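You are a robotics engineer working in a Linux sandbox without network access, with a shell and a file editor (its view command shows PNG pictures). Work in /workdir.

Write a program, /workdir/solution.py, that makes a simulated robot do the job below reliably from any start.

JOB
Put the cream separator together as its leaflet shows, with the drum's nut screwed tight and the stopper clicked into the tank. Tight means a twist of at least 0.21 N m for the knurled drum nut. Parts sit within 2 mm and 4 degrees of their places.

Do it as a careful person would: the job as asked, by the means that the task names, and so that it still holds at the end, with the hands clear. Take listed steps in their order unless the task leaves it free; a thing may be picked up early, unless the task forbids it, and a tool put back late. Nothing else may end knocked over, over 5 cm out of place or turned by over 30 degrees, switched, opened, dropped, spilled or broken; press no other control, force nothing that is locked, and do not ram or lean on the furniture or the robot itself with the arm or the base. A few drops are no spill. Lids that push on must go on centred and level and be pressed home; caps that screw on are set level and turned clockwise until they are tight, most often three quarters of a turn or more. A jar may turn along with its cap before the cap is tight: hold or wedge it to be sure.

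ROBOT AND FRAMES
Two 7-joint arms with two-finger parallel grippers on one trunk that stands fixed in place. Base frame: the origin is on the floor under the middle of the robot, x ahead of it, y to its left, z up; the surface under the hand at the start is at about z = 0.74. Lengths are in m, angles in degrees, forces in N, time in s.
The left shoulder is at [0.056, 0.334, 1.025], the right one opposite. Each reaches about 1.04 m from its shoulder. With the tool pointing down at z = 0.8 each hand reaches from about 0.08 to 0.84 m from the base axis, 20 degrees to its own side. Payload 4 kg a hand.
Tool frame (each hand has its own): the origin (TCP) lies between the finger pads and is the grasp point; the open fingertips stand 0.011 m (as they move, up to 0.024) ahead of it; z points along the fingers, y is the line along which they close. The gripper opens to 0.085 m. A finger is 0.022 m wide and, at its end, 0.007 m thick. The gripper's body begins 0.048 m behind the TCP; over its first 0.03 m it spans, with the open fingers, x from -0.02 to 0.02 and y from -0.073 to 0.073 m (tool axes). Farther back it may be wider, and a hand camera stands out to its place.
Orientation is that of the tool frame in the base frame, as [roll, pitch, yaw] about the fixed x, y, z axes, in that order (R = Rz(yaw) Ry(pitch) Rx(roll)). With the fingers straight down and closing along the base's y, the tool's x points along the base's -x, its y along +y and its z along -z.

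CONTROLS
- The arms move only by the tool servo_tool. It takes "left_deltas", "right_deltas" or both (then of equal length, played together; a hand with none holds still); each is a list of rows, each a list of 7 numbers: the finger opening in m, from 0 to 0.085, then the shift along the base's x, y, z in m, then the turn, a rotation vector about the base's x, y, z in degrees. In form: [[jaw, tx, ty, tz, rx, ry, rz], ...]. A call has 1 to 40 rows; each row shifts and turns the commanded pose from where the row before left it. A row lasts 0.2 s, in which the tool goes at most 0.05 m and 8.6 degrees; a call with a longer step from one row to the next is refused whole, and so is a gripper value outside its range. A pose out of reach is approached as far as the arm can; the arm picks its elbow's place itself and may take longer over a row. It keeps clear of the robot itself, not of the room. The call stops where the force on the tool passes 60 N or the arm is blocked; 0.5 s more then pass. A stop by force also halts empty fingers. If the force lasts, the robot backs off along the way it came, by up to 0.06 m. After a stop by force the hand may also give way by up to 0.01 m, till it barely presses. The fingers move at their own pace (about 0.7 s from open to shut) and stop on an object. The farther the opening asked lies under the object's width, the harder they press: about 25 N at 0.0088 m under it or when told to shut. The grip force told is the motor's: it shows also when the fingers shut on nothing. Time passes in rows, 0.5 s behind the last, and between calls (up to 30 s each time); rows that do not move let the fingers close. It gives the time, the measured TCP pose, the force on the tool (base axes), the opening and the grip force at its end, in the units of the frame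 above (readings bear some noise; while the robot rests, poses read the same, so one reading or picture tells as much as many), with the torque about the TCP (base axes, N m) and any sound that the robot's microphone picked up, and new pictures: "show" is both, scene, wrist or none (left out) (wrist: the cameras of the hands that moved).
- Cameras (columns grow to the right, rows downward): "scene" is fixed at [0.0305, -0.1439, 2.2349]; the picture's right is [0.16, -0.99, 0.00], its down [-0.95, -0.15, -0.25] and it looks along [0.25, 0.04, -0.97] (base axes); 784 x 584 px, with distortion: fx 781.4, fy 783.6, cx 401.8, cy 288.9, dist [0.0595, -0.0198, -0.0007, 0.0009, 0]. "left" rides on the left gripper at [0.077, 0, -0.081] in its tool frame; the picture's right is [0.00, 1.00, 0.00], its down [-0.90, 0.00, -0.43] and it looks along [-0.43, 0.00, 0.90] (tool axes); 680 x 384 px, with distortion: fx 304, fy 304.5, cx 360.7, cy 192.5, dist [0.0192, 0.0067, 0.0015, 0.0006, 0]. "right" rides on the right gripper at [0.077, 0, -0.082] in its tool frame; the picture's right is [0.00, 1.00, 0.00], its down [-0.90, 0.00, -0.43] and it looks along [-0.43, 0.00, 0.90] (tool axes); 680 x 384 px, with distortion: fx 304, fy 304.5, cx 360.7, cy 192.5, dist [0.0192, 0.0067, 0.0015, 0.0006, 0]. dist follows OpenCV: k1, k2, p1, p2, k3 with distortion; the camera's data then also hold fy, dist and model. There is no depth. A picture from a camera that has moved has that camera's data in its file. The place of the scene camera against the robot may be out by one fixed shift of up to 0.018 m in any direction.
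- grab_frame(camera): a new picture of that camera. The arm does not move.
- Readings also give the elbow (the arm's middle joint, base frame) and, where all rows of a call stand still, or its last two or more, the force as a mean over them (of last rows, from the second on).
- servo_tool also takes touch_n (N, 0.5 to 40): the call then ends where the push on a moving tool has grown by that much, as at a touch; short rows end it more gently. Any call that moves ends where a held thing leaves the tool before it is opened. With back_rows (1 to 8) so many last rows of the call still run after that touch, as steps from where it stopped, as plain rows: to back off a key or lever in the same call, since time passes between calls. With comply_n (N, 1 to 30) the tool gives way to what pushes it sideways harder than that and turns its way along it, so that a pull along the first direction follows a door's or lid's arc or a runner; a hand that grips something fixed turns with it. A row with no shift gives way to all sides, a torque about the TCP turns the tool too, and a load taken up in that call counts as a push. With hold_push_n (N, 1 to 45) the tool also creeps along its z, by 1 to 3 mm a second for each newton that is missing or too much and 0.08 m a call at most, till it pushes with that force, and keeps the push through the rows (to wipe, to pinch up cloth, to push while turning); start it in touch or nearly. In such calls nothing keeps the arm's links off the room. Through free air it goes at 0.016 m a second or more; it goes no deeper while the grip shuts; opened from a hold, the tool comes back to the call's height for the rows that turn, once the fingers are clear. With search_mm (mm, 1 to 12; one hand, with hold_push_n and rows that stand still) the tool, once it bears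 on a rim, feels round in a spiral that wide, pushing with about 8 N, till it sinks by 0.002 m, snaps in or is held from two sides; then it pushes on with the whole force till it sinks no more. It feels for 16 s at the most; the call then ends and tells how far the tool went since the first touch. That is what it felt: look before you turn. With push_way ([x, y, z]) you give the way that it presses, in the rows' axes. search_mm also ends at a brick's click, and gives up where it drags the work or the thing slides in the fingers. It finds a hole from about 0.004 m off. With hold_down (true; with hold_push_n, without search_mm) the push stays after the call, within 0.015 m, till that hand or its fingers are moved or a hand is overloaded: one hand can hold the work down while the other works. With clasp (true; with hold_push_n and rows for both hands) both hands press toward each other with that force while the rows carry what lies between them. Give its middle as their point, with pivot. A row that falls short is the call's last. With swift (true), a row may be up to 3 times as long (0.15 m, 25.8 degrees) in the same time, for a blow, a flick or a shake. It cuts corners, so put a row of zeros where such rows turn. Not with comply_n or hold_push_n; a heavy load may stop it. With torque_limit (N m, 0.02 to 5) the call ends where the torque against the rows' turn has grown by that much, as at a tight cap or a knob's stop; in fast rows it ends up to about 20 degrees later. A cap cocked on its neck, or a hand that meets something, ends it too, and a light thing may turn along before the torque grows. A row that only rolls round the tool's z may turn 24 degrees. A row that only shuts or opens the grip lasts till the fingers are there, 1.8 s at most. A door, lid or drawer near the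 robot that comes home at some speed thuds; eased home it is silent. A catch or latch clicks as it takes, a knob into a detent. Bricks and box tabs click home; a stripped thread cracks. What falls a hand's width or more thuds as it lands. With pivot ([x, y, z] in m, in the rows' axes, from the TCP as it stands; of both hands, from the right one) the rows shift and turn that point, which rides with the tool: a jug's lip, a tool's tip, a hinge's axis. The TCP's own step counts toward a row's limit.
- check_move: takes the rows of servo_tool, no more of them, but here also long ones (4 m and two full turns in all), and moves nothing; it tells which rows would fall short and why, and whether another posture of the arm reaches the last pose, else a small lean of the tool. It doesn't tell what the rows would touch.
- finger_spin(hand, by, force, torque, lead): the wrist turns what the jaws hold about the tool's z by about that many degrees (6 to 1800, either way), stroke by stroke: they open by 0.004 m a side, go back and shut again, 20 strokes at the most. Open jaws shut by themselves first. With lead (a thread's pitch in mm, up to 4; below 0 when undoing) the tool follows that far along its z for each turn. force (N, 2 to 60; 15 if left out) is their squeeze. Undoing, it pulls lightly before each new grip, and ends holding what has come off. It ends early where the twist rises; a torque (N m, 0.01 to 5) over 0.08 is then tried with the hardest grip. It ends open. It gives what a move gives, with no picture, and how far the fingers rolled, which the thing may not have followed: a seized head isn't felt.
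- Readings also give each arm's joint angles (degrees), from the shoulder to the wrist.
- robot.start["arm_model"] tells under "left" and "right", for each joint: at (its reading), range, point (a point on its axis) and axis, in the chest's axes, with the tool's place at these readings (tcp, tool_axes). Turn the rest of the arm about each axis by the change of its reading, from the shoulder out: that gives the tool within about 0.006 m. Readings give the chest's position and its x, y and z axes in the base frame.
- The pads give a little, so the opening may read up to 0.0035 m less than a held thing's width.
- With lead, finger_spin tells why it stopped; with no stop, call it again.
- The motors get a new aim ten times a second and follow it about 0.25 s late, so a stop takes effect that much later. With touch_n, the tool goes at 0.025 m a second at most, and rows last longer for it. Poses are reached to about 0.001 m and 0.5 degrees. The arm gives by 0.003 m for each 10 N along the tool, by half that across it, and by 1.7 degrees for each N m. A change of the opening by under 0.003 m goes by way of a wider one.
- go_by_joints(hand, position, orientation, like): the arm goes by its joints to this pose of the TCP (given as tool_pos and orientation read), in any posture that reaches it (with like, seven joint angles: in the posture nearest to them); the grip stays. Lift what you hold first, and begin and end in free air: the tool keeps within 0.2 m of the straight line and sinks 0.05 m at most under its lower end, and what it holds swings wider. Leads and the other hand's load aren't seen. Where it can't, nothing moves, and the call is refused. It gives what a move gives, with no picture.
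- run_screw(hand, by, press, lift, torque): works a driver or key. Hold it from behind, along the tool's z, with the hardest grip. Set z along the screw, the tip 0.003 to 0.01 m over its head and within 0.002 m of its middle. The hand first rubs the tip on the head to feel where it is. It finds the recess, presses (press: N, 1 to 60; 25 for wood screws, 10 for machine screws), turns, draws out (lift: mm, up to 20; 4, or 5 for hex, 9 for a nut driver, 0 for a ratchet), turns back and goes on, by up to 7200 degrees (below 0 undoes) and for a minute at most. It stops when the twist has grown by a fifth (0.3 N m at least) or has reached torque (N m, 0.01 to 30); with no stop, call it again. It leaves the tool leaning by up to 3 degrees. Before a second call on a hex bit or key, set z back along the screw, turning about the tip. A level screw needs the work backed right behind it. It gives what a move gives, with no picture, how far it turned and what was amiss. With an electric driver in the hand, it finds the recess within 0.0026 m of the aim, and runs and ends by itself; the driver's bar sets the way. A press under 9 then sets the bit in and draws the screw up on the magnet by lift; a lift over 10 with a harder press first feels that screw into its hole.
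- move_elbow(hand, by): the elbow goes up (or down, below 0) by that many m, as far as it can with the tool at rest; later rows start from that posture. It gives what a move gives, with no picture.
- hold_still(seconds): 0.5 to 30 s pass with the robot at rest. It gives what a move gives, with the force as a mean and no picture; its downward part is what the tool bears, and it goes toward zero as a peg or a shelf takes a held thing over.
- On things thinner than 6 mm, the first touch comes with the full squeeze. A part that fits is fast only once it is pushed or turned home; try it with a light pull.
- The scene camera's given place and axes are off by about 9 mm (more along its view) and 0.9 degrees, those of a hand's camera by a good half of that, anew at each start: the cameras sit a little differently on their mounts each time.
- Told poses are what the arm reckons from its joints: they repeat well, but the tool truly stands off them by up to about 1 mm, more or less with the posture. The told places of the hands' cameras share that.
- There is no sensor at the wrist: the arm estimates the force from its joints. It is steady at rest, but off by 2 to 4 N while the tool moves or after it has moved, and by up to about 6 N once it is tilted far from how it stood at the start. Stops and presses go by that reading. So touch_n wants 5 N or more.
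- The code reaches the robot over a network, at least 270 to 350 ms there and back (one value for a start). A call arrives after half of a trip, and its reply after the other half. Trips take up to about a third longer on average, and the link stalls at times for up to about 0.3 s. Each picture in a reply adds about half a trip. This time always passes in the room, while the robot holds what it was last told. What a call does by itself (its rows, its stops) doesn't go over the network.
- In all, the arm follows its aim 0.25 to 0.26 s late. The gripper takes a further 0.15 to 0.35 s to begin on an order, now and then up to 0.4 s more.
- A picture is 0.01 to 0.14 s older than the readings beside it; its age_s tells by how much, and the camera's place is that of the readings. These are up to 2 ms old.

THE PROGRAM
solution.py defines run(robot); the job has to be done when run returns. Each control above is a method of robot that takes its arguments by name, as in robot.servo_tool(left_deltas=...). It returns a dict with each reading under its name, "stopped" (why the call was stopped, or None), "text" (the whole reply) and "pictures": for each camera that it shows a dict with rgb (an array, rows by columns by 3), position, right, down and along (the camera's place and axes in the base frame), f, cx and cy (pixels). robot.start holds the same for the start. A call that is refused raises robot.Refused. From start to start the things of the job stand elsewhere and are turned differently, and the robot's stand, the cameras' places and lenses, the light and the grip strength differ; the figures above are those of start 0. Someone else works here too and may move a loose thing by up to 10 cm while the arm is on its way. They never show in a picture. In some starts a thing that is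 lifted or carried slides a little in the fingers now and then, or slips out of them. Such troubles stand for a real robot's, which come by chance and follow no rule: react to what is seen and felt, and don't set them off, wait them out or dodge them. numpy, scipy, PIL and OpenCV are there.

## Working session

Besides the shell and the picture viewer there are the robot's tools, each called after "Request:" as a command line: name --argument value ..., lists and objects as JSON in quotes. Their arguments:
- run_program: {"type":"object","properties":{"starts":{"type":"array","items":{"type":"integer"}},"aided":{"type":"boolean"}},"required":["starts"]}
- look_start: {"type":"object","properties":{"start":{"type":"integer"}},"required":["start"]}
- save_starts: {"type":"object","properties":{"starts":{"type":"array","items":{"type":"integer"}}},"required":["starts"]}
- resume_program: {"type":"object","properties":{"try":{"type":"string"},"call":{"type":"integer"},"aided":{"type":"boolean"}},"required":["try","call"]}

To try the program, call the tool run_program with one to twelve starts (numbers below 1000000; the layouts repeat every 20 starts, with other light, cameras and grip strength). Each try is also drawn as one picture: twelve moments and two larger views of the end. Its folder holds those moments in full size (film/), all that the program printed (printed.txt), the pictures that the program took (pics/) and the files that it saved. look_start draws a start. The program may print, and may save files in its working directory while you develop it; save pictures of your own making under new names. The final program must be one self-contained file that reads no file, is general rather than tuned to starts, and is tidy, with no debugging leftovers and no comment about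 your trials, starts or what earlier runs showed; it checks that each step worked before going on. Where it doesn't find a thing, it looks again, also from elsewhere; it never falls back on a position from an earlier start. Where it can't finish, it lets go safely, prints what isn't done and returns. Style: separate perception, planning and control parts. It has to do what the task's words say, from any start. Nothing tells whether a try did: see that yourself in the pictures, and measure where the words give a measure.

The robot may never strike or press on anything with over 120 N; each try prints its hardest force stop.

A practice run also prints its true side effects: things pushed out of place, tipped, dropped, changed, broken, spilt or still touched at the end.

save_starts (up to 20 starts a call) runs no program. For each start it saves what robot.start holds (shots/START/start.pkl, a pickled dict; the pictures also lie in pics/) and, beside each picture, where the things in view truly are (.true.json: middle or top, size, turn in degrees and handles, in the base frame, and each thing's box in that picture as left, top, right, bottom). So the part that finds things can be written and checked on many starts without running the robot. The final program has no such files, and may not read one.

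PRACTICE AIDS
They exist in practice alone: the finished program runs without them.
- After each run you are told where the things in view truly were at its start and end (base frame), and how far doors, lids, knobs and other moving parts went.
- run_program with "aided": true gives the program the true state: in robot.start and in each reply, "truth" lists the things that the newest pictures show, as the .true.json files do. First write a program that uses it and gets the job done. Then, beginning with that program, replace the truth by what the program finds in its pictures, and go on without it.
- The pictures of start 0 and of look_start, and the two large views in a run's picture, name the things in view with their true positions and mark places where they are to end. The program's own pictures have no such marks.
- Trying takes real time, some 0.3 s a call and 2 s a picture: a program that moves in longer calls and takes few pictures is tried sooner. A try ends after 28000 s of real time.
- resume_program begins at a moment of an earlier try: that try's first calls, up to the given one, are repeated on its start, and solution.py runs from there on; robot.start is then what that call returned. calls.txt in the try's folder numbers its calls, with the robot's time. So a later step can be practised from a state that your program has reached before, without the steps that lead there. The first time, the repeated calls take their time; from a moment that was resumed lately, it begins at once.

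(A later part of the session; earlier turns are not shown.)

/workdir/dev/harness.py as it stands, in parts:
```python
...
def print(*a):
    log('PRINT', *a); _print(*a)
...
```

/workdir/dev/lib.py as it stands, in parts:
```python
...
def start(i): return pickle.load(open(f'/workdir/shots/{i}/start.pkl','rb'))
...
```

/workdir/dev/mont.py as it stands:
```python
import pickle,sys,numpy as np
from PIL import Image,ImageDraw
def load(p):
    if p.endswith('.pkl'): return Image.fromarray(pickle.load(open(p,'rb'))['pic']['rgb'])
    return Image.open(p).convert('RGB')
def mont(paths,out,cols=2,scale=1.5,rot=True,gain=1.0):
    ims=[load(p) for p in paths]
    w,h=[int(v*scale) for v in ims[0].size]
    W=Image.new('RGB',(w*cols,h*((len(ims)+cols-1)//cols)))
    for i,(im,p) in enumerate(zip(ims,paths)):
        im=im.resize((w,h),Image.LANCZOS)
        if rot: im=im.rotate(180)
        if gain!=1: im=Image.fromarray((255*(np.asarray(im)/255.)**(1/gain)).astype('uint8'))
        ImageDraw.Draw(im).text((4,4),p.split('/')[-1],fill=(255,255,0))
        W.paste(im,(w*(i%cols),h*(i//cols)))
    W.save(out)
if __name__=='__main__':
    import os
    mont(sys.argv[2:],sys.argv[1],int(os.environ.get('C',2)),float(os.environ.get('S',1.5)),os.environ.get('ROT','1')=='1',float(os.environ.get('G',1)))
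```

Request:
run_program --starts '[144,145,146,147,148,149,150,151]'

```text
start 144: the program ran to its end; ended at 979 s after 294 calls; force stops 0; side effects: none; picture: runs/028_start144/film.png
truly, at the start (base frame, m): drum base middle [0.483, 0.11, 0.793], turned -71.0 degrees; red sealing ring middle [0.501, 0.353, 0.761], turned -91.0 degrees; cone disc middle [0.311, 0.352, 0.771], turned -91.0 degrees; cone disc middle [0.308, 0.257, 0.771], turned -91.0 degrees; cone disc middle [0.306, 0.163, 0.771], turned -91.0 degrees; cone disc middle [0.401, 0.35, 0.771], turned -91.0 degrees; cone disc middle [0.398, 0.255, 0.771], turned -91.0 degrees; white parting disc middle [0.396, 0.16, 0.781], turned -91.0 degrees; drum hood middle [0.499, 0.231, 0.777], turned -92.0 degrees; blue skim milk spout middle [0.399, -0.218, 0.761], turned -2.0 degrees; yellow cream spout middle [0.754, -0.136, 0.762], turned -5.0 degrees; white float chamber middle [0.326, -0.449, 0.761], turned -91.0 degrees; red float middle [0.356, -0.08, 0.754], turned -114.0 degrees; milk tank middle [0.519, -0.445, 0.79], turned 80.0 degrees; knurled drum nut middle [0.31, 0.012, 0.746], turned -47.0 degrees; tank stopper middle [0.555, -0.172, 0.798], turned -98.0 degrees
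truly, at the end (base frame, m): drum base middle [0.484, -0.04, 0.859], turned -96.0 degrees; drum hood middle [0.485, -0.041, 0.862], turned -133.0 degrees; blue skim milk spout middle [0.458, -0.014, 0.849], turned 135.0 degrees; yellow cream spout middle [0.459, -0.064, 0.885], turned -135.0 degrees; white float chamber middle [0.484, -0.039, 0.922], turned -18.0 degrees; red float middle [0.484, -0.039, 0.926], turned -113.0 degrees; milk tank middle [0.484, -0.04, 0.987], turned 139.0 degrees; knurled drum nut middle [0.484, -0.04, 0.897], turned -80.0 degrees; tank stopper middle [0.484, -0.04, 1.007], turned -68.0 degrees; drying board middle [0.408, 0.255, 0.76], turned -91.0 degrees; separator leaflet middle [0.707, 0.255, 0.873], turned -85.0 degrees; yellow seed tray middle [0.514, 0.57, 0.762], turned -90.0 degrees; sprouter lid middle [0.344, 0.57, 0.756], turned -90.0 degrees

start 145: the program ran to its end; ended at 984 s after 313 calls; force stops 0; side effects: none; picture: runs/028_start145/film.png
truly, at the start (base frame, m): drum base middle [0.448, 0.063, 0.784], turned -120.0 degrees; red sealing ring middle [0.592, 0.411, 0.761], turned -92.0 degrees; cone disc middle [0.402, 0.412, 0.771], turned -92.0 degrees; cone disc middle [0.399, 0.317, 0.771], turned -92.0 degrees; cone disc middle [0.396, 0.222, 0.771], turned -92.0 degrees; cone disc middle [0.492, 0.409, 0.771], turned -92.0 degrees; cone disc middle [0.489, 0.314, 0.771], turned -92.0 degrees; white parting disc middle [0.486, 0.219, 0.781], turned -92.0 degrees; drum hood middle [0.631, 0.24, 0.777], turned -93.0 degrees; blue skim milk spout middle [0.403, -0.205, 0.761], turned -112.0 degrees; yellow cream spout middle [0.579, -0.245, 0.762], turned -93.0 degrees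; white float chamber middle [0.43, -0.4, 0.761], turned -93.0 degrees; red float middle [0.734, -0.151, 0.754], turned -156.0 degrees; milk tank middle [0.743, -0.368, 0.79], turned -88.0 degrees; knurled drum nut middle [0.36, 0.012, 0.746], turned 149.0 degrees; tank stopper middle [0.437, -0.052, 0.798], turned -113.0 degrees
truly, at the end (base frame, m): drum base middle [0.584, 0.01, 0.859], turned 173.0 degrees; drum hood middle [0.585, 0.011, 0.862], turned -115.0 degrees; blue skim milk spout middle [0.558, 0.036, 0.849], turned 135.0 degrees; yellow cream spout middle [0.559, -0.014, 0.885], turned -134.0 degrees; white float chamber middle [0.584, 0.011, 0.922], turned -34.0 degrees; red float middle [0.584, 0.011, 0.926], turned -141.0 degrees; milk tank middle [0.583, 0.01, 0.987], turned -44.0 degrees; knurled drum nut middle [0.584, 0.01, 0.897], turned 151.0 degrees; drying board middle [0.499, 0.314, 0.76], turned -92.0 degrees; sprouter lid middle [0.444, 0.62, 0.756], turned -90.0 degrees

start 146: the program ran to its end; ended at 984 s after 307 calls; force stops 0; side effects: none; picture: runs/028_start146/film.png
truly, at the start (base frame, m): drum base middle [0.569, 0.177, 0.793], turned 97.0 degrees; red sealing ring middle [0.543, 0.41, 0.761], turned -80.0 degrees; cone disc middle [0.356, 0.373, 0.771], turned -80.0 degrees; cone disc middle [0.372, 0.28, 0.771], turned -80.0 degrees; cone disc middle [0.388, 0.186, 0.771], turned -80.0 degrees; cone disc middle [0.445, 0.388, 0.771], turned -80.0 degrees; cone disc middle [0.461, 0.295, 0.771], turned -80.0 degrees; white parting disc middle [0.477, 0.201, 0.781], turned -80.0 degrees; drum hood middle [0.559, 0.311, 0.777], turned -80.0 degrees; blue skim milk spout middle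 [0.386, -0.124, 0.761], turned -73.0 degrees; yellow cream spout middle [0.731, -0.112, 0.762], turned 11.0 degrees; white float chamber middle [0.388, -0.404, 0.761], turned 26.0 degrees; red float middle [0.455, 0.079, 0.754], turned 77.0 degrees; milk tank middle [0.736, -0.401, 0.79], turned -172.0 degrees; knurled drum nut middle [0.388, 0.052, 0.746], turned -102.0 degrees; tank stopper middle [0.761, -0.251, 0.798], turned -124.0 degrees
truly, at the end (base frame, m): drum base middle [0.534, 0.01, 0.859], turned -4.0 degrees; drum hood middle [0.534, 0.01, 0.862], turned -109.0 degrees; blue skim milk spout middle [0.509, 0.034, 0.849], turned 135.0 degrees; yellow cream spout middle [0.508, -0.015, 0.885], turned -135.0 degrees; white float chamber middle [0.533, 0.01, 0.922], turned 86.0 degrees; red float middle [0.534, 0.009, 0.926], turned 77.0 degrees; milk tank middle [0.533, 0.01, 0.987], turned -126.0 degrees; knurled drum nut middle [0.534, 0.01, 0.897], turned -138.0 degrees; tank stopper middle [0.533, 0.01, 1.007], turned -94.0 degrees; drying board middle [0.471, 0.296, 0.76], turned -80.0 degrees; sprouter lid middle [0.394, 0.62, 0.756], turned -90.0 degrees; separator leaflet middle [0.787, 0.265, 0.873], turned -90.0 degrees; yellow seed tray middle [0.564, 0.62, 0.762], turned -90.0 degrees

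start 147: the program ran to its end; ended at 951 s after 292 calls; force stops 0; side effects: none; picture: runs/028_start147/film.png
truly, at the start (base frame, m): drum base middle [0.63, 0.095, 0.793], turned 6.0 degrees; red sealing ring middle [0.595, 0.34, 0.761], turned -90.0 degrees; cone disc middle [0.405, 0.335, 0.771], turned -90.0 degrees; cone disc middle [0.405, 0.24, 0.771], turned -90.0 degrees; cone disc middle [0.405, 0.145, 0.771], turned -90.0 degrees; cone disc middle [0.495, 0.335, 0.771], turned -90.0 degrees; cone disc middle [0.495, 0.24, 0.771], turned -90.0 degrees; white parting disc middle [0.495, 0.145, 0.781], turned -90.0 degrees; drum hood middle [0.624, 0.226, 0.777], turned -138.0 degrees; blue skim milk spout middle [0.442, -0.2, 0.761], turned -81.0 degrees; yellow cream spout middle [0.762, -0.23, 0.762], turned -2.0 degrees; white float chamber middle [0.478, -0.441, 0.761], turned 93.0 degrees; red float middle [0.406, -0.003, 0.754], turned -104.0 degrees; milk tank middle [0.697, -0.414, 0.79], turned -88.0 degrees; knurled drum nut middle [0.717, -0.088, 0.746], turned 113.0 degrees; tank stopper middle [0.579, -0.263, 0.798], turned -98.0 degrees
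truly, at the end (base frame, m): drum base middle [0.584, -0.04, 0.859], turned -97.0 degrees; red sealing ring middle [0.584, -0.04, 0.831], turned -120.0 degrees; drum hood middle [0.583, -0.039, 0.862], turned -170.0 degrees; blue skim milk spout middle [0.559, -0.015, 0.849], turned 135.0 degrees; yellow cream spout middle [0.56, -0.065, 0.885], turned -135.0 degrees; red float middle [0.585, -0.04, 0.926], turned -104.0 degrees; milk tank middle [0.584, -0.041, 0.987], turned -44.0 degrees; knurled drum nut middle [0.584, -0.04, 0.897], turned 78.0 degrees; tank stopper middle [0.584, -0.041, 1.007], turned -68.0 degrees; drying board middle [0.505, 0.24, 0.76], turned -90.0 degrees; sprouter lid middle [0.444, 0.57, 0.756], turned -90.0 degrees; yellow seed tray middle [0.614, 0.57, 0.762], turned -90.0 degrees

start 148: the program ran to its end; ended at 972 s after 288 calls; force stops 0; side effects: none; picture: runs/028_start148/film.png
truly, at the start (base frame, m): drum base middle [0.526, 0.064, 0.789], turned -2.0 degrees; red sealing ring middle [0.666, 0.342, 0.761], turned -93.0 degrees; cone disc middle [0.476, 0.347, 0.771], turned -93.0 degrees; cone disc middle [0.471, 0.252, 0.771], turned -93.0 degrees; cone disc middle [0.466, 0.157, 0.771], turned -93.0 degrees; cone disc middle [0.566, 0.342, 0.771], turned -93.0 degrees; cone disc middle [0.561, 0.247, 0.771], turned -93.0 degrees; white parting disc middle [0.556, 0.152, 0.781], turned -93.0 degrees; drum hood middle [0.677, 0.159, 0.777], turned 158.0 degrees; blue skim milk spout middle [0.468, -0.26, 0.761], turned -95.0 degrees; yellow cream spout middle [0.824, -0.205, 0.762], turned -110.0 degrees; white float chamber middle [0.477, -0.458, 0.761], turned 105.0 degrees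; red float middle [0.59, -0.176, 0.754], turned -112.0 degrees; milk tank middle [0.744, -0.425, 0.79], turned -90.0 degrees; knurled drum nut middle [0.432, -0.04, 0.746], turned -11.0 degrees; tank stopper middle [0.605, -0.326, 0.798], turned -107.0 degrees
truly, at the end (base frame, m): drum base middle [0.634, -0.04, 0.859], turned -5.0 degrees; red sealing ring middle [0.634, -0.04, 0.831], turned -127.0 degrees; drum hood middle [0.633, -0.04, 0.862], turned 139.0 degrees; blue skim milk spout middle [0.609, -0.015, 0.849], turned 135.0 degrees; yellow cream spout middle [0.609, -0.065, 0.885], turned -133.0 degrees; white float chamber middle [0.634, -0.039, 0.922], turned 165.0 degrees; red float middle [0.635, -0.039, 0.926], turned -97.0 degrees; milk tank middle [0.635, -0.04, 0.987], turned -47.0 degrees; knurled drum nut middle [0.634, -0.04, 0.897], turned -13.0 degrees; tank stopper middle [0.635, -0.04, 1.007], turned -77.0 degrees; drying board middle [0.571, 0.247, 0.76], turned -93.0 degrees

start 149: the program ran to its end; ended at 1010 s after 300 calls; force stops 0; side effects: none; picture: runs/028_start149/film.png
truly, at the start (base frame, m): drum base middle [0.649, 0.166, 0.793], turned -133.0 degrees; red sealing ring middle [0.628, 0.409, 0.761], turned -90.0 degrees; cone disc middle [0.438, 0.403, 0.771], turned -90.0 degrees; cone disc middle [0.438, 0.308, 0.771], turned -90.0 degrees; cone disc middle [0.439, 0.213, 0.771], turned -90.0 degrees; cone disc middle [0.528, 0.403, 0.771], turned -90.0 degrees; cone disc middle [0.528, 0.308, 0.771], turned -90.0 degrees; white parting disc middle [0.529, 0.213, 0.781], turned -90.0 degrees; drum hood middle [0.628, 0.309, 0.777], turned -90.0 degrees; blue skim milk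 spout middle [0.472, -0.138, 0.761], turned -70.0 degrees; yellow cream spout middle [0.847, -0.123, 0.762], turned 53.0 degrees; white float chamber middle [0.456, -0.362, 0.761], turned 114.0 degrees; red float middle [0.449, 0.029, 0.754], turned -31.0 degrees; milk tank middle [0.777, -0.364, 0.79], turned 79.0 degrees; knurled drum nut middle [0.542, 0.109, 0.746], turned -121.0 degrees; tank stopper middle [0.606, -0.434, 0.798], turned -127.0 degrees
truly, at the end (base frame, m): drum base middle [0.634, 0.01, 0.859], turned 174.0 degrees; drum hood middle [0.635, 0.01, 0.862], turned -119.0 degrees; blue skim milk spout middle [0.608, 0.035, 0.849], turned 135.0 degrees; yellow cream spout middle [0.609, -0.015, 0.885], turned -135.0 degrees; red float middle [0.635, 0.01, 0.926], turned -16.0 degrees; milk tank middle [0.633, 0.011, 0.987], turned 126.0 degrees; knurled drum nut middle [0.634, 0.01, 0.897], turned -161.0 degrees; tank stopper middle [0.633, 0.011, 1.007], turned -81.0 degrees; drying board middle [0.538, 0.308, 0.76], turned -90.0 degrees; sprouter lid middle [0.494, 0.62, 0.756], turned -90.0 degrees

start 150: the program ran to its end; ended at 973 s after 290 calls; force stops 0; side effects: none; picture: runs/028_start150/film.png
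truly, at the start (base frame, m): drum base middle [0.525, 0.148, 0.793], turned 143.0 degrees; red sealing ring middle [0.511, 0.361, 0.761], turned -96.0 degrees; cone disc middle [0.322, 0.378, 0.771], turned -96.0 degrees; cone disc middle [0.311, 0.283, 0.771], turned -96.0 degrees; cone disc middle [0.3, 0.189, 0.771], turned -96.0 degrees; cone disc middle [0.411, 0.367, 0.771], turned -96.0 degrees; cone disc middle [0.4, 0.273, 0.771], turned -96.0 degrees; white parting disc middle [0.39, 0.179, 0.781], turned -96.0 degrees; drum hood middle [0.5, 0.262, 0.777], turned -96.0 degrees; blue skim milk spout middle [0.334, -0.206, 0.761], turned -90.0 degrees; yellow cream spout middle [0.716, -0.07, 0.762], turned 19.0 degrees; white float chamber middle [0.328, -0.405, 0.761], turned 144.0 degrees; red float middle [0.565, -0.096, 0.754], turned -88.0 degrees; milk tank middle [0.616, -0.376, 0.79], turned -92.0 degrees; knurled drum nut middle [0.29, -0.012, 0.746], turned -97.0 degrees; tank stopper middle [0.358, -0.043, 0.798], turned -4.0 degrees
truly, at the end (base frame, m): drum base middle [0.484, 0.01, 0.859], turned 84.0 degrees; drum hood middle [0.485, 0.01, 0.862], turned -128.0 degrees; blue skim milk spout middle [0.459, 0.035, 0.849], turned 135.0 degrees; yellow cream spout middle [0.459, -0.015, 0.885], turned -136.0 degrees; white float chamber middle [0.484, 0.01, 0.922], turned -141.0 degrees; red float middle [0.484, 0.01, 0.926], turned -73.0 degrees; milk tank middle [0.483, 0.01, 0.987], turned -32.0 degrees; knurled drum nut middle [0.484, 0.01, 0.897], turned -116.0 degrees; tank stopper middle [0.483, 0.01, 1.007], turned -5.0 degrees; drying board middle [0.412, 0.271, 0.76], turned -96.0 degrees; separator leaflet middle [0.706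, 0.284, 0.873], turned -93.0 degrees; yellow seed tray middle [0.514, 0.62, 0.762], turned -90.0 degrees; sprouter lid middle [0.344, 0.62, 0.756], turned -90.0 degrees

start 151: the program ran to its end; ended at 955 s after 293 calls; force stops 0; side effects: none; picture: runs/028_start151/film.png
truly, at the start (base frame, m): drum base middle [0.551, 0.17, 0.793], turned 79.0 degrees; red sealing ring middle [0.535, 0.38, 0.761], turned -90.0 degrees; cone disc middle [0.345, 0.375, 0.771], turned -90.0 degrees; cone disc middle [0.345, 0.28, 0.771], turned -90.0 degrees; cone disc middle [0.345, 0.185, 0.771], turned -90.0 degrees; cone disc middle [0.435, 0.375, 0.771], turned -90.0 degrees; cone disc middle [0.435, 0.28, 0.771], turned -90.0 degrees; white parting disc middle [0.435, 0.185, 0.781], turned -90.0 degrees; drum hood middle [0.398, 0.467, 0.773], turned -5.0 degrees; blue skim milk spout middle [0.381, -0.185, 0.761], turned -97.0 degrees; yellow cream spout middle [0.538, -0.179, 0.762], turned -93.0 degrees; white float chamber middle [0.413, -0.402, 0.761], turned 14.0 degrees; red float middle [0.362, -0.037, 0.754], turned -104.0 degrees; milk tank middle [0.717, -0.362, 0.79], turned -95.0 degrees; knurled drum nut middle [0.457, -0.045, 0.746], turned -77.0 degrees; tank stopper middle [0.693, -0.201, 0.798], turned 123.0 degrees
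truly, at the end (base frame, m): drum base middle [0.534, 0.01, 0.859], turned -6.0 degrees; drum hood middle [0.534, 0.01, 0.862], turned -79.0 degrees; blue skim milk spout middle [0.509, 0.035, 0.849], turned 135.0 degrees; yellow cream spout middle [0.509, -0.015, 0.885], turned -135.0 degrees; milk tank middle [0.534, 0.009, 0.987], turned -50.0 degrees; knurled drum nut middle [0.534, 0.01, 0.897], turned -13.0 degrees; tank stopper middle [0.534, 0.009, 1.007], turned 153.0 degrees; drying board middle [0.445, 0.28, 0.76], turned -90.0 degrees; separator leaflet middle [0.738, 0.267, 0.873], turned -90.0 degrees; sprouter lid middle [0.394, 0.62, 0.756], turned -90.0 degrees; yellow seed tray middle [0.564, 0.62, 0.762], turned -90.0 degrees
```

```bash
cd /workdir && for s in 144 145 146 147 148 149 150 151; do echo "== $s"; cat runs/028_start$s/printed.txt; done; ls runs/028_start145 runs/028_start145/film; ls runs/028_start145/pics | tail -12
```

```text
== 144
== 145
== 146
== 147
== 148
== 149
== 150
== 151
runs/028_start145:
calls.txt
film
film.png
pics
printed.txt
solution.py

runs/028_start145/film:
00_0s.png
01_29s.png
02_100s.png
03_127s.png
04_159s.png
05_208s.png
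06_295s.png
07_370s.png
08_465s.png
09_630s.png
10_868s.png
11_984s.png
345_right.json
345_right.png
346_right.json
346_right.png
347_right.json
347_right.png
353_right.json
353_right.png
356_right.json
356_right.png
358_right.json
358_right.png
```

View /workdir/runs/028_start145/film.png

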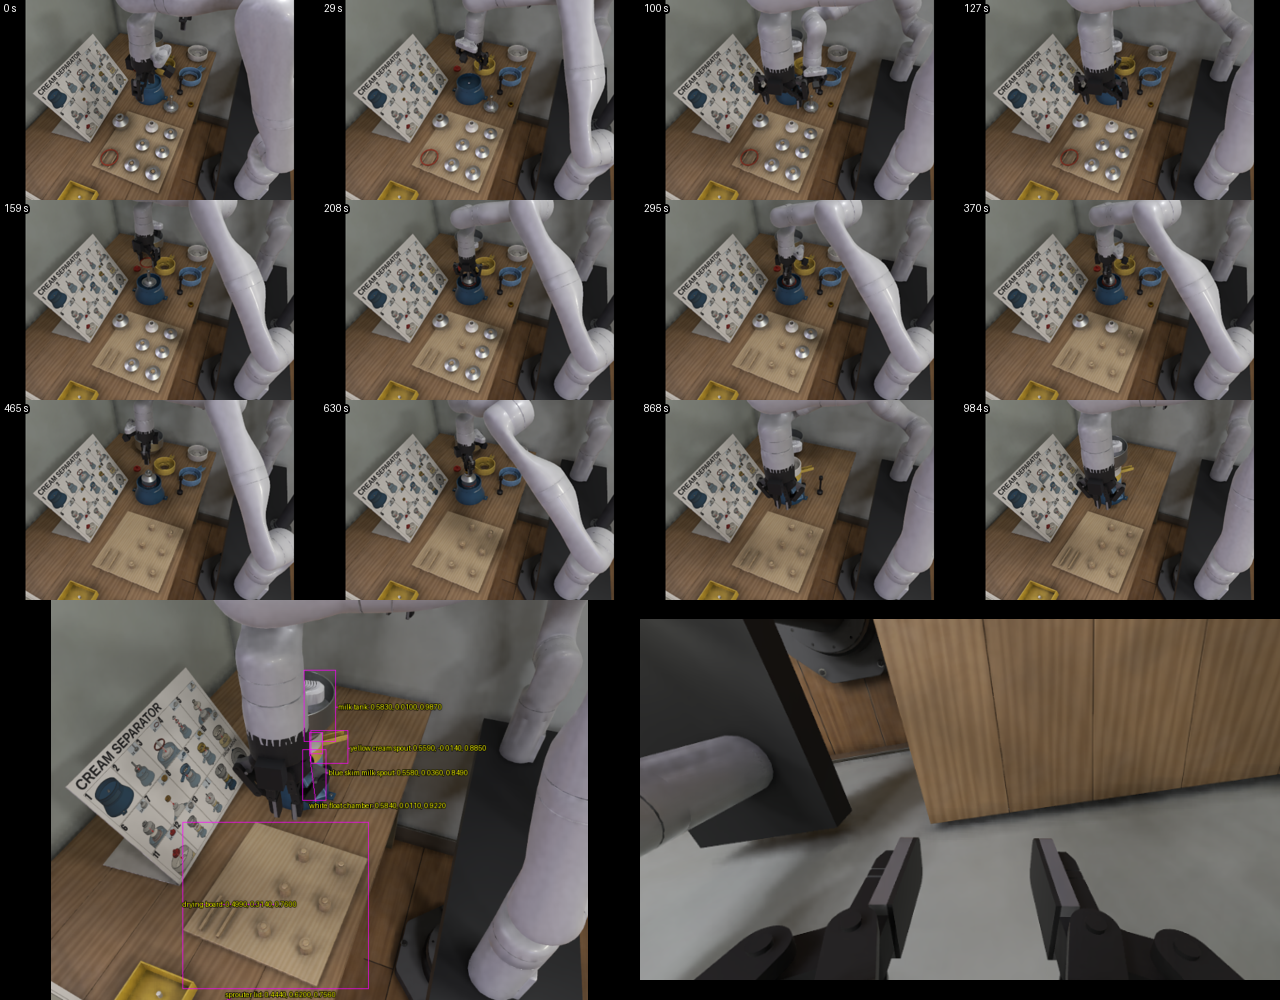

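```bash
cd /workdir && export OMP_NUM_THREADS=1 OPENBLAS_NUM_THREADS=1; tail -25 runs/028_start145/calls.txt | cut -c1-260; ls runs/028_start145/pics/*.png | tail -8; C=4 S=0.55 ROT=0 python dev/mont.py v/m.png $(ls runs/028_start145/pics/*.png | tail -8)
```

```text
289 919.9 s servo_tool
290 921.6 s servo_tool
291 923.6 s servo_tool
292 935.5 s servo_tool
293 936.8 s servo_tool
294 937.8 s servo_tool
295 941.4 s servo_tool
296 942.5 s servo_tool
297 944.0 s servo_tool
298 946.2 s servo_tool
299 957.7 s servo_tool
300 960.0 s servo_tool
301 961.5 s servo_tool
302 962.7 s servo_tool
303 963.9 s servo_tool
304 967.0 s servo_tool
305 968.0 s servo_tool
306 969.7 s servo_tool
307 971.5 s servo_tool
308 972.6 s servo_tool
309 974.5 s servo_tool
310 976.6 s servo_tool
311 978.1 s servo_tool
312 980.0 s servo_tool
313 983.7 s servo_tool
runs/028_start145/pics/338_right.png
runs/028_start145/pics/339_right.png
runs/028_start145/pics/345_right.png
runs/028_start145/pics/346_right.png
runs/028_start145/pics/347_right.png
runs/028_start145/pics/353_right.png
runs/028_start145/pics/356_right.png
runs/028_start145/pics/358_right.png
```

View /workdir/v/m.png

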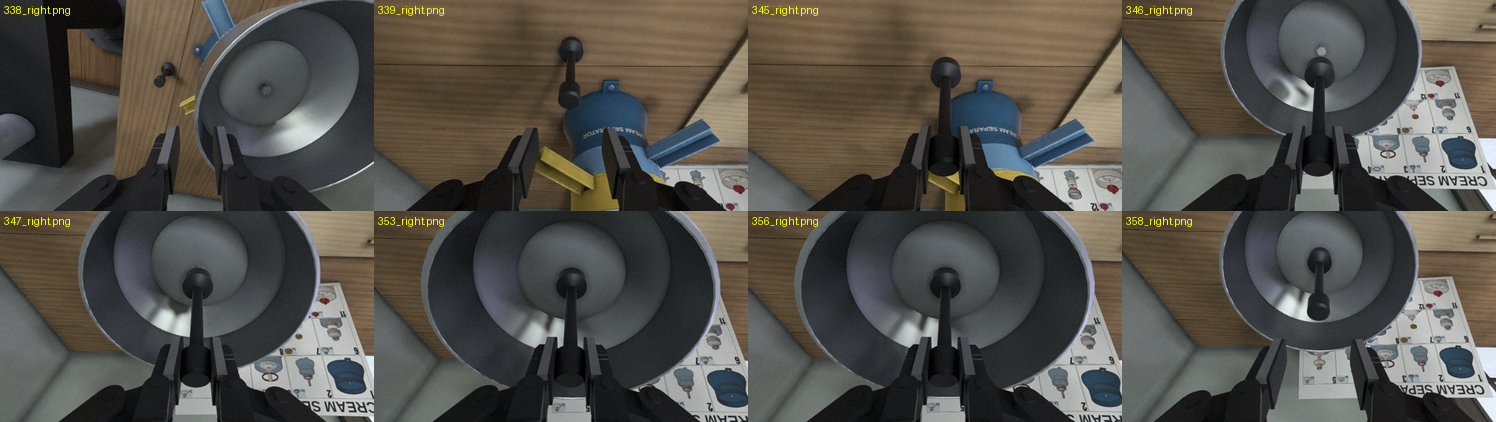

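```bash
cd /workdir && cat > solution.py <<'EOF'
def run(robot):
    for t in robot.start.get("truth", []):
        print(t)
    r = robot.grab_frame(camera="right")
    for t in r.get("truth", []):
        print(t)
    r = robot.grab_frame(camera="scene")
    for t in r.get("truth", []):
        print(t)
EOF
grep -n "click" dev/solution_027.py
```

```text
1644:    `arm` is the working arm, `part` the body that it works on, and `fast` tells that this is screwed or clicked in.
1908:    def click_in(self):
1911:            if not any("snap" in sound or "click" in sound for sound in self.arm.sounds):
1916:        arm, clicks = self.arm, plan.step is STEPS[-1]
1918:        if not (clicks and in_place(self.part, plan.target, leeway=2.3)):
1923:        if clicks:
1924:            self.click_in()
1926:            self.centre(plan.target, ease=0.0 if clicks else 0.004)
```

Request:
resume_program --try "028_start145" --call 312 --aided true

```text
start 145: the program ran to its end; ended at 981 s after 2 calls; force stops 0; side effects: none; picture: runs/029_start145/film.png
truly, at the start (base frame, m): drum base middle [0.448, 0.063, 0.784], turned -120.0 degrees; red sealing ring middle [0.592, 0.411, 0.761], turned -92.0 degrees; cone disc middle [0.402, 0.412, 0.771], turned -92.0 degrees; cone disc middle [0.399, 0.317, 0.771], turned -92.0 degrees; cone disc middle [0.396, 0.222, 0.771], turned -92.0 degrees; cone disc middle [0.492, 0.409, 0.771], turned -92.0 degrees; cone disc middle [0.489, 0.314, 0.771], turned -92.0 degrees; white parting disc middle [0.486, 0.219, 0.781], turned -92.0 degrees; drum hood middle [0.631, 0.24, 0.777], turned -93.0 degrees; blue skim milk spout middle [0.403, -0.205, 0.761], turned -112.0 degrees; yellow cream spout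 middle [0.579, -0.245, 0.762], turned -93.0 degrees; white float chamber middle [0.43, -0.4, 0.761], turned -93.0 degrees; red float middle [0.734, -0.151, 0.754], turned -156.0 degrees; milk tank middle [0.743, -0.368, 0.79], turned -88.0 degrees; knurled drum nut middle [0.36, 0.012, 0.746], turned 149.0 degrees; tank stopper middle [0.437, -0.052, 0.798], turned -113.0 degrees
truly, at the end (base frame, m): drum base middle [0.584, 0.01, 0.859], turned 173.0 degrees; red sealing ring middle [0.584, 0.011, 0.831], turned -143.0 degrees; cone disc middle [0.584, 0.01, 0.847], turned -145.0 degrees; cone disc middle [0.584, 0.01, 0.854], turned -127.0 degrees; cone disc middle [0.584, 0.01, 0.857], turned -114.0 degrees; cone disc middle [0.584, 0.01, 0.85], turned -145.0 degrees; cone disc middle [0.584, 0.011, 0.843], turned -130.0 degrees; white parting disc middle [0.584, 0.011, 0.87], turned -111.0 degrees; drum hood middle [0.585, 0.011, 0.862], turned -115.0 degrees; blue skim milk spout middle [0.558, 0.036, 0.849], turned 135.0 degrees; yellow cream spout middle [0.559, -0.014, 0.885], turned -134.0 degrees; white float chamber middle [0.584, 0.011, 0.922], turned -34.0 degrees; red float middle [0.584, 0.011, 0.926], turned -141.0 degrees; milk tank middle [0.583, 0.01, 0.987], turned -44.0 degrees; knurled drum nut middle [0.584, 0.01, 0.897], turned 151.0 degrees; tank stopper middle [0.583, 0.01, 1.007], turned -113.0 degrees
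w': 151.0, 'tilt': 0, 'foot_top_z': [0.891, 0.904]}
{'name': 'tank stopper', 'centre': [0.583, 0.01, 1.007], 'size': [0.032, 0.032, 0.117], 'yaw': -113.0, 'tilt': 0, 'foot_top_z': [0.948, 1.065]}
{'name': 'drum base', 'centre': [0.584, 0.01, 0.859], 'size': [0.074, 0.074, 0.088], 'yaw': 173.0, 'tilt': 0, 'foot_top_z': [0.815, 0.903]}
{'name': 'red sealing ring', 'centre': [0.584, 0.011, 0.831], 'size': [0.072, 0.072, 0.005], 'yaw': -143.0, 'tilt': 0, 'foot_top_z': [0.829, 0.834]}
{'name': 'cone disc', 'centre': [0.584, 0.01, 0.847], 'size': [0.058, 0.057, 0.014], 'yaw': -145.0, 'tilt': 0, 'foot_top_z': [0.84, 0.854]}
{'name': 'cone disc', 'centre': [0.584, 0.01, 0.854], 'size': [0.058, 0.057, 0.014], 'yaw': -127.0, 'tilt': 0, 'foot_top_z': [0.847, 0.861]}
{'name': 'cone disc', 'centre': [0.584, 0.01, 0.857], 'size': [0.058, 0.057, 0.014], 'yaw': -114.0, 'tilt': 0, 'foot_top_z': [0.85, 0.864]}
{'name': 'cone disc', 'centre': [0.584, 0.01, 0.85], 'size': [0.058, 0.057, 0.014], 'yaw': -145.0, 'tilt': 0, 'foot_top_z': [0.843, 0.857]}
{'name': 'cone disc', 'centre': [0.584, 0.011, 0.843], 'size': [0.058, 0.057, 0.014], 'yaw': -130.0, 'tilt': 0, 'foot_top_z': [0.836, 0.85]}
{'name': 'white parting disc', 'centre': [0.584, 0.011, 0.87], 'size': [0.058, 0.057, 0.032], 'yaw': -111.0, 'tilt': 0, 'foot_top_z': [0.854, 0.886]}
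{'name': 'drum hood', 'centre': [0.585, 0.011, 0.862], 'size': [0.073, 0.073, 0.057], 'yaw': -115.0, 'tilt': 0, 'foot_top_z': [0.834, 0.891]}
{'name': 'blue skim milk spout', 'centre': [0.558, 0.036, 0.849], 'size': [0.195, 0.124, 0.042], 'yaw': 135.0, 'tilt': 0, 'foot_top_z': [0.828, 0.87]}
{'name': 'yellow cream spout', 'centre': [0.559, -0.014, 0.885], 'size': [0.195, 0.124, 0.045], 'yaw': -134.0, 'tilt': 0, 'foot_top_z': [0.863, 0.908]}
{'name': 'white float chamber', 'centre': [0.584, 0.011, 0.922], 'size': [0.124, 0.124, 0.043], 'yaw': -34.0, 'tilt': 0, 'foot_top_z': [0.901, 0.944]}
{'name': 'red float', 'centre': [0.584, 0.011, 0.926], 'size': [0.044, 0.044, 0.028], 'yaw': -141.0, 'tilt': 0, 'foot_top_z': [0.912, 0.94]}
{'name': 'milk tank', 'centre': [0.583, 0.01, 0.987], 'size': [0.18, 0.18, 0.1], 'yaw': -44.0, 'tilt': 0, 'foot_top_z': [0.937, 1.037]}
{'name': 'knurled drum nut', 'centre': [0.584, 0.01, 0.897], 'size': [0.03, 0.029, 0.013], 'yaw': 151.0, 'tilt': 0, 'foot_top_z': [0.891, 0.904]}
{'name': 'tank stopper', 'centre': [0.583, 0.01, 1.007], 'size': [0.032, 0.032, 0.117], 'yaw': -113.0, 'tilt': 0, 'foot_top_z': [0.948, 1.065]}
```

```bash
cd /workdir && cp dev/solution_027.py solution.py && cmp solution.py runs/028_start151/solution.py && echo restored && export OMP_NUM_THREADS=1 OPENBLAS_NUM_THREADS=1; for s in 147 149 151; do ls runs/028_start$s/pics/*.png | tail -32 | xargs -n1 basename | tr '\n' ' '; echo; done; C=6 S=0.36 ROT=0 python dev/mont.py v/m.png $(ls runs/028_start151/pics/*.png | tail -36)
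```

```text
restored
241_right.png 243_right.png 246_right.png 252_right.png 253_right.png 254_right.png 259_right.png 262_right.png 264_right.png 271_right.png 272_right.png 273_right.png 277_right.png 279_right.png 281_right.png 289_right.png 290_right.png 291_right.png 294_right.png 295_right.png 305_right.png 306_right.png 307_right.png 312_right.png 315_right.png 317_right.png 318_right.png 328_right.png 329_right.png 330_right.png 335_right.png 337_right.png 
252_right.png 253_right.png 257_right.png 258_right.png 265_right.png 266_right.png 267_right.png 272_right.png 274_right.png 276_right.png 283_right.png 284_right.png 285_right.png 290_right.png 292_right.png 293_right.png 302_right.png 303_right.png 305_right.png 311_right.png 312_right.png 318_right.png 319_right.png 320_right.png 325_right.png 328_right.png 329_right.png 336_right.png 337_right.png 339_right.png 342_right.png 344_right.png 
248_left.png 249_left.png 250_left.png 253_left.png 256_left.png 258_left.png 260_right.png 267_right.png 268_right.png 269_right.png 272_right.png 277_right.png 279_right.png 280_right.png 290_right.png 291_right.png 292_right.png 298_right.png 299_right.png 309_right.png 310_right.png 311_right.png 314_right.png 317_right.png 319_right.png 320_right.png 329_right.png 330_right.png 331_right.png 334_right.png 337_right.png 339_right.png 
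```

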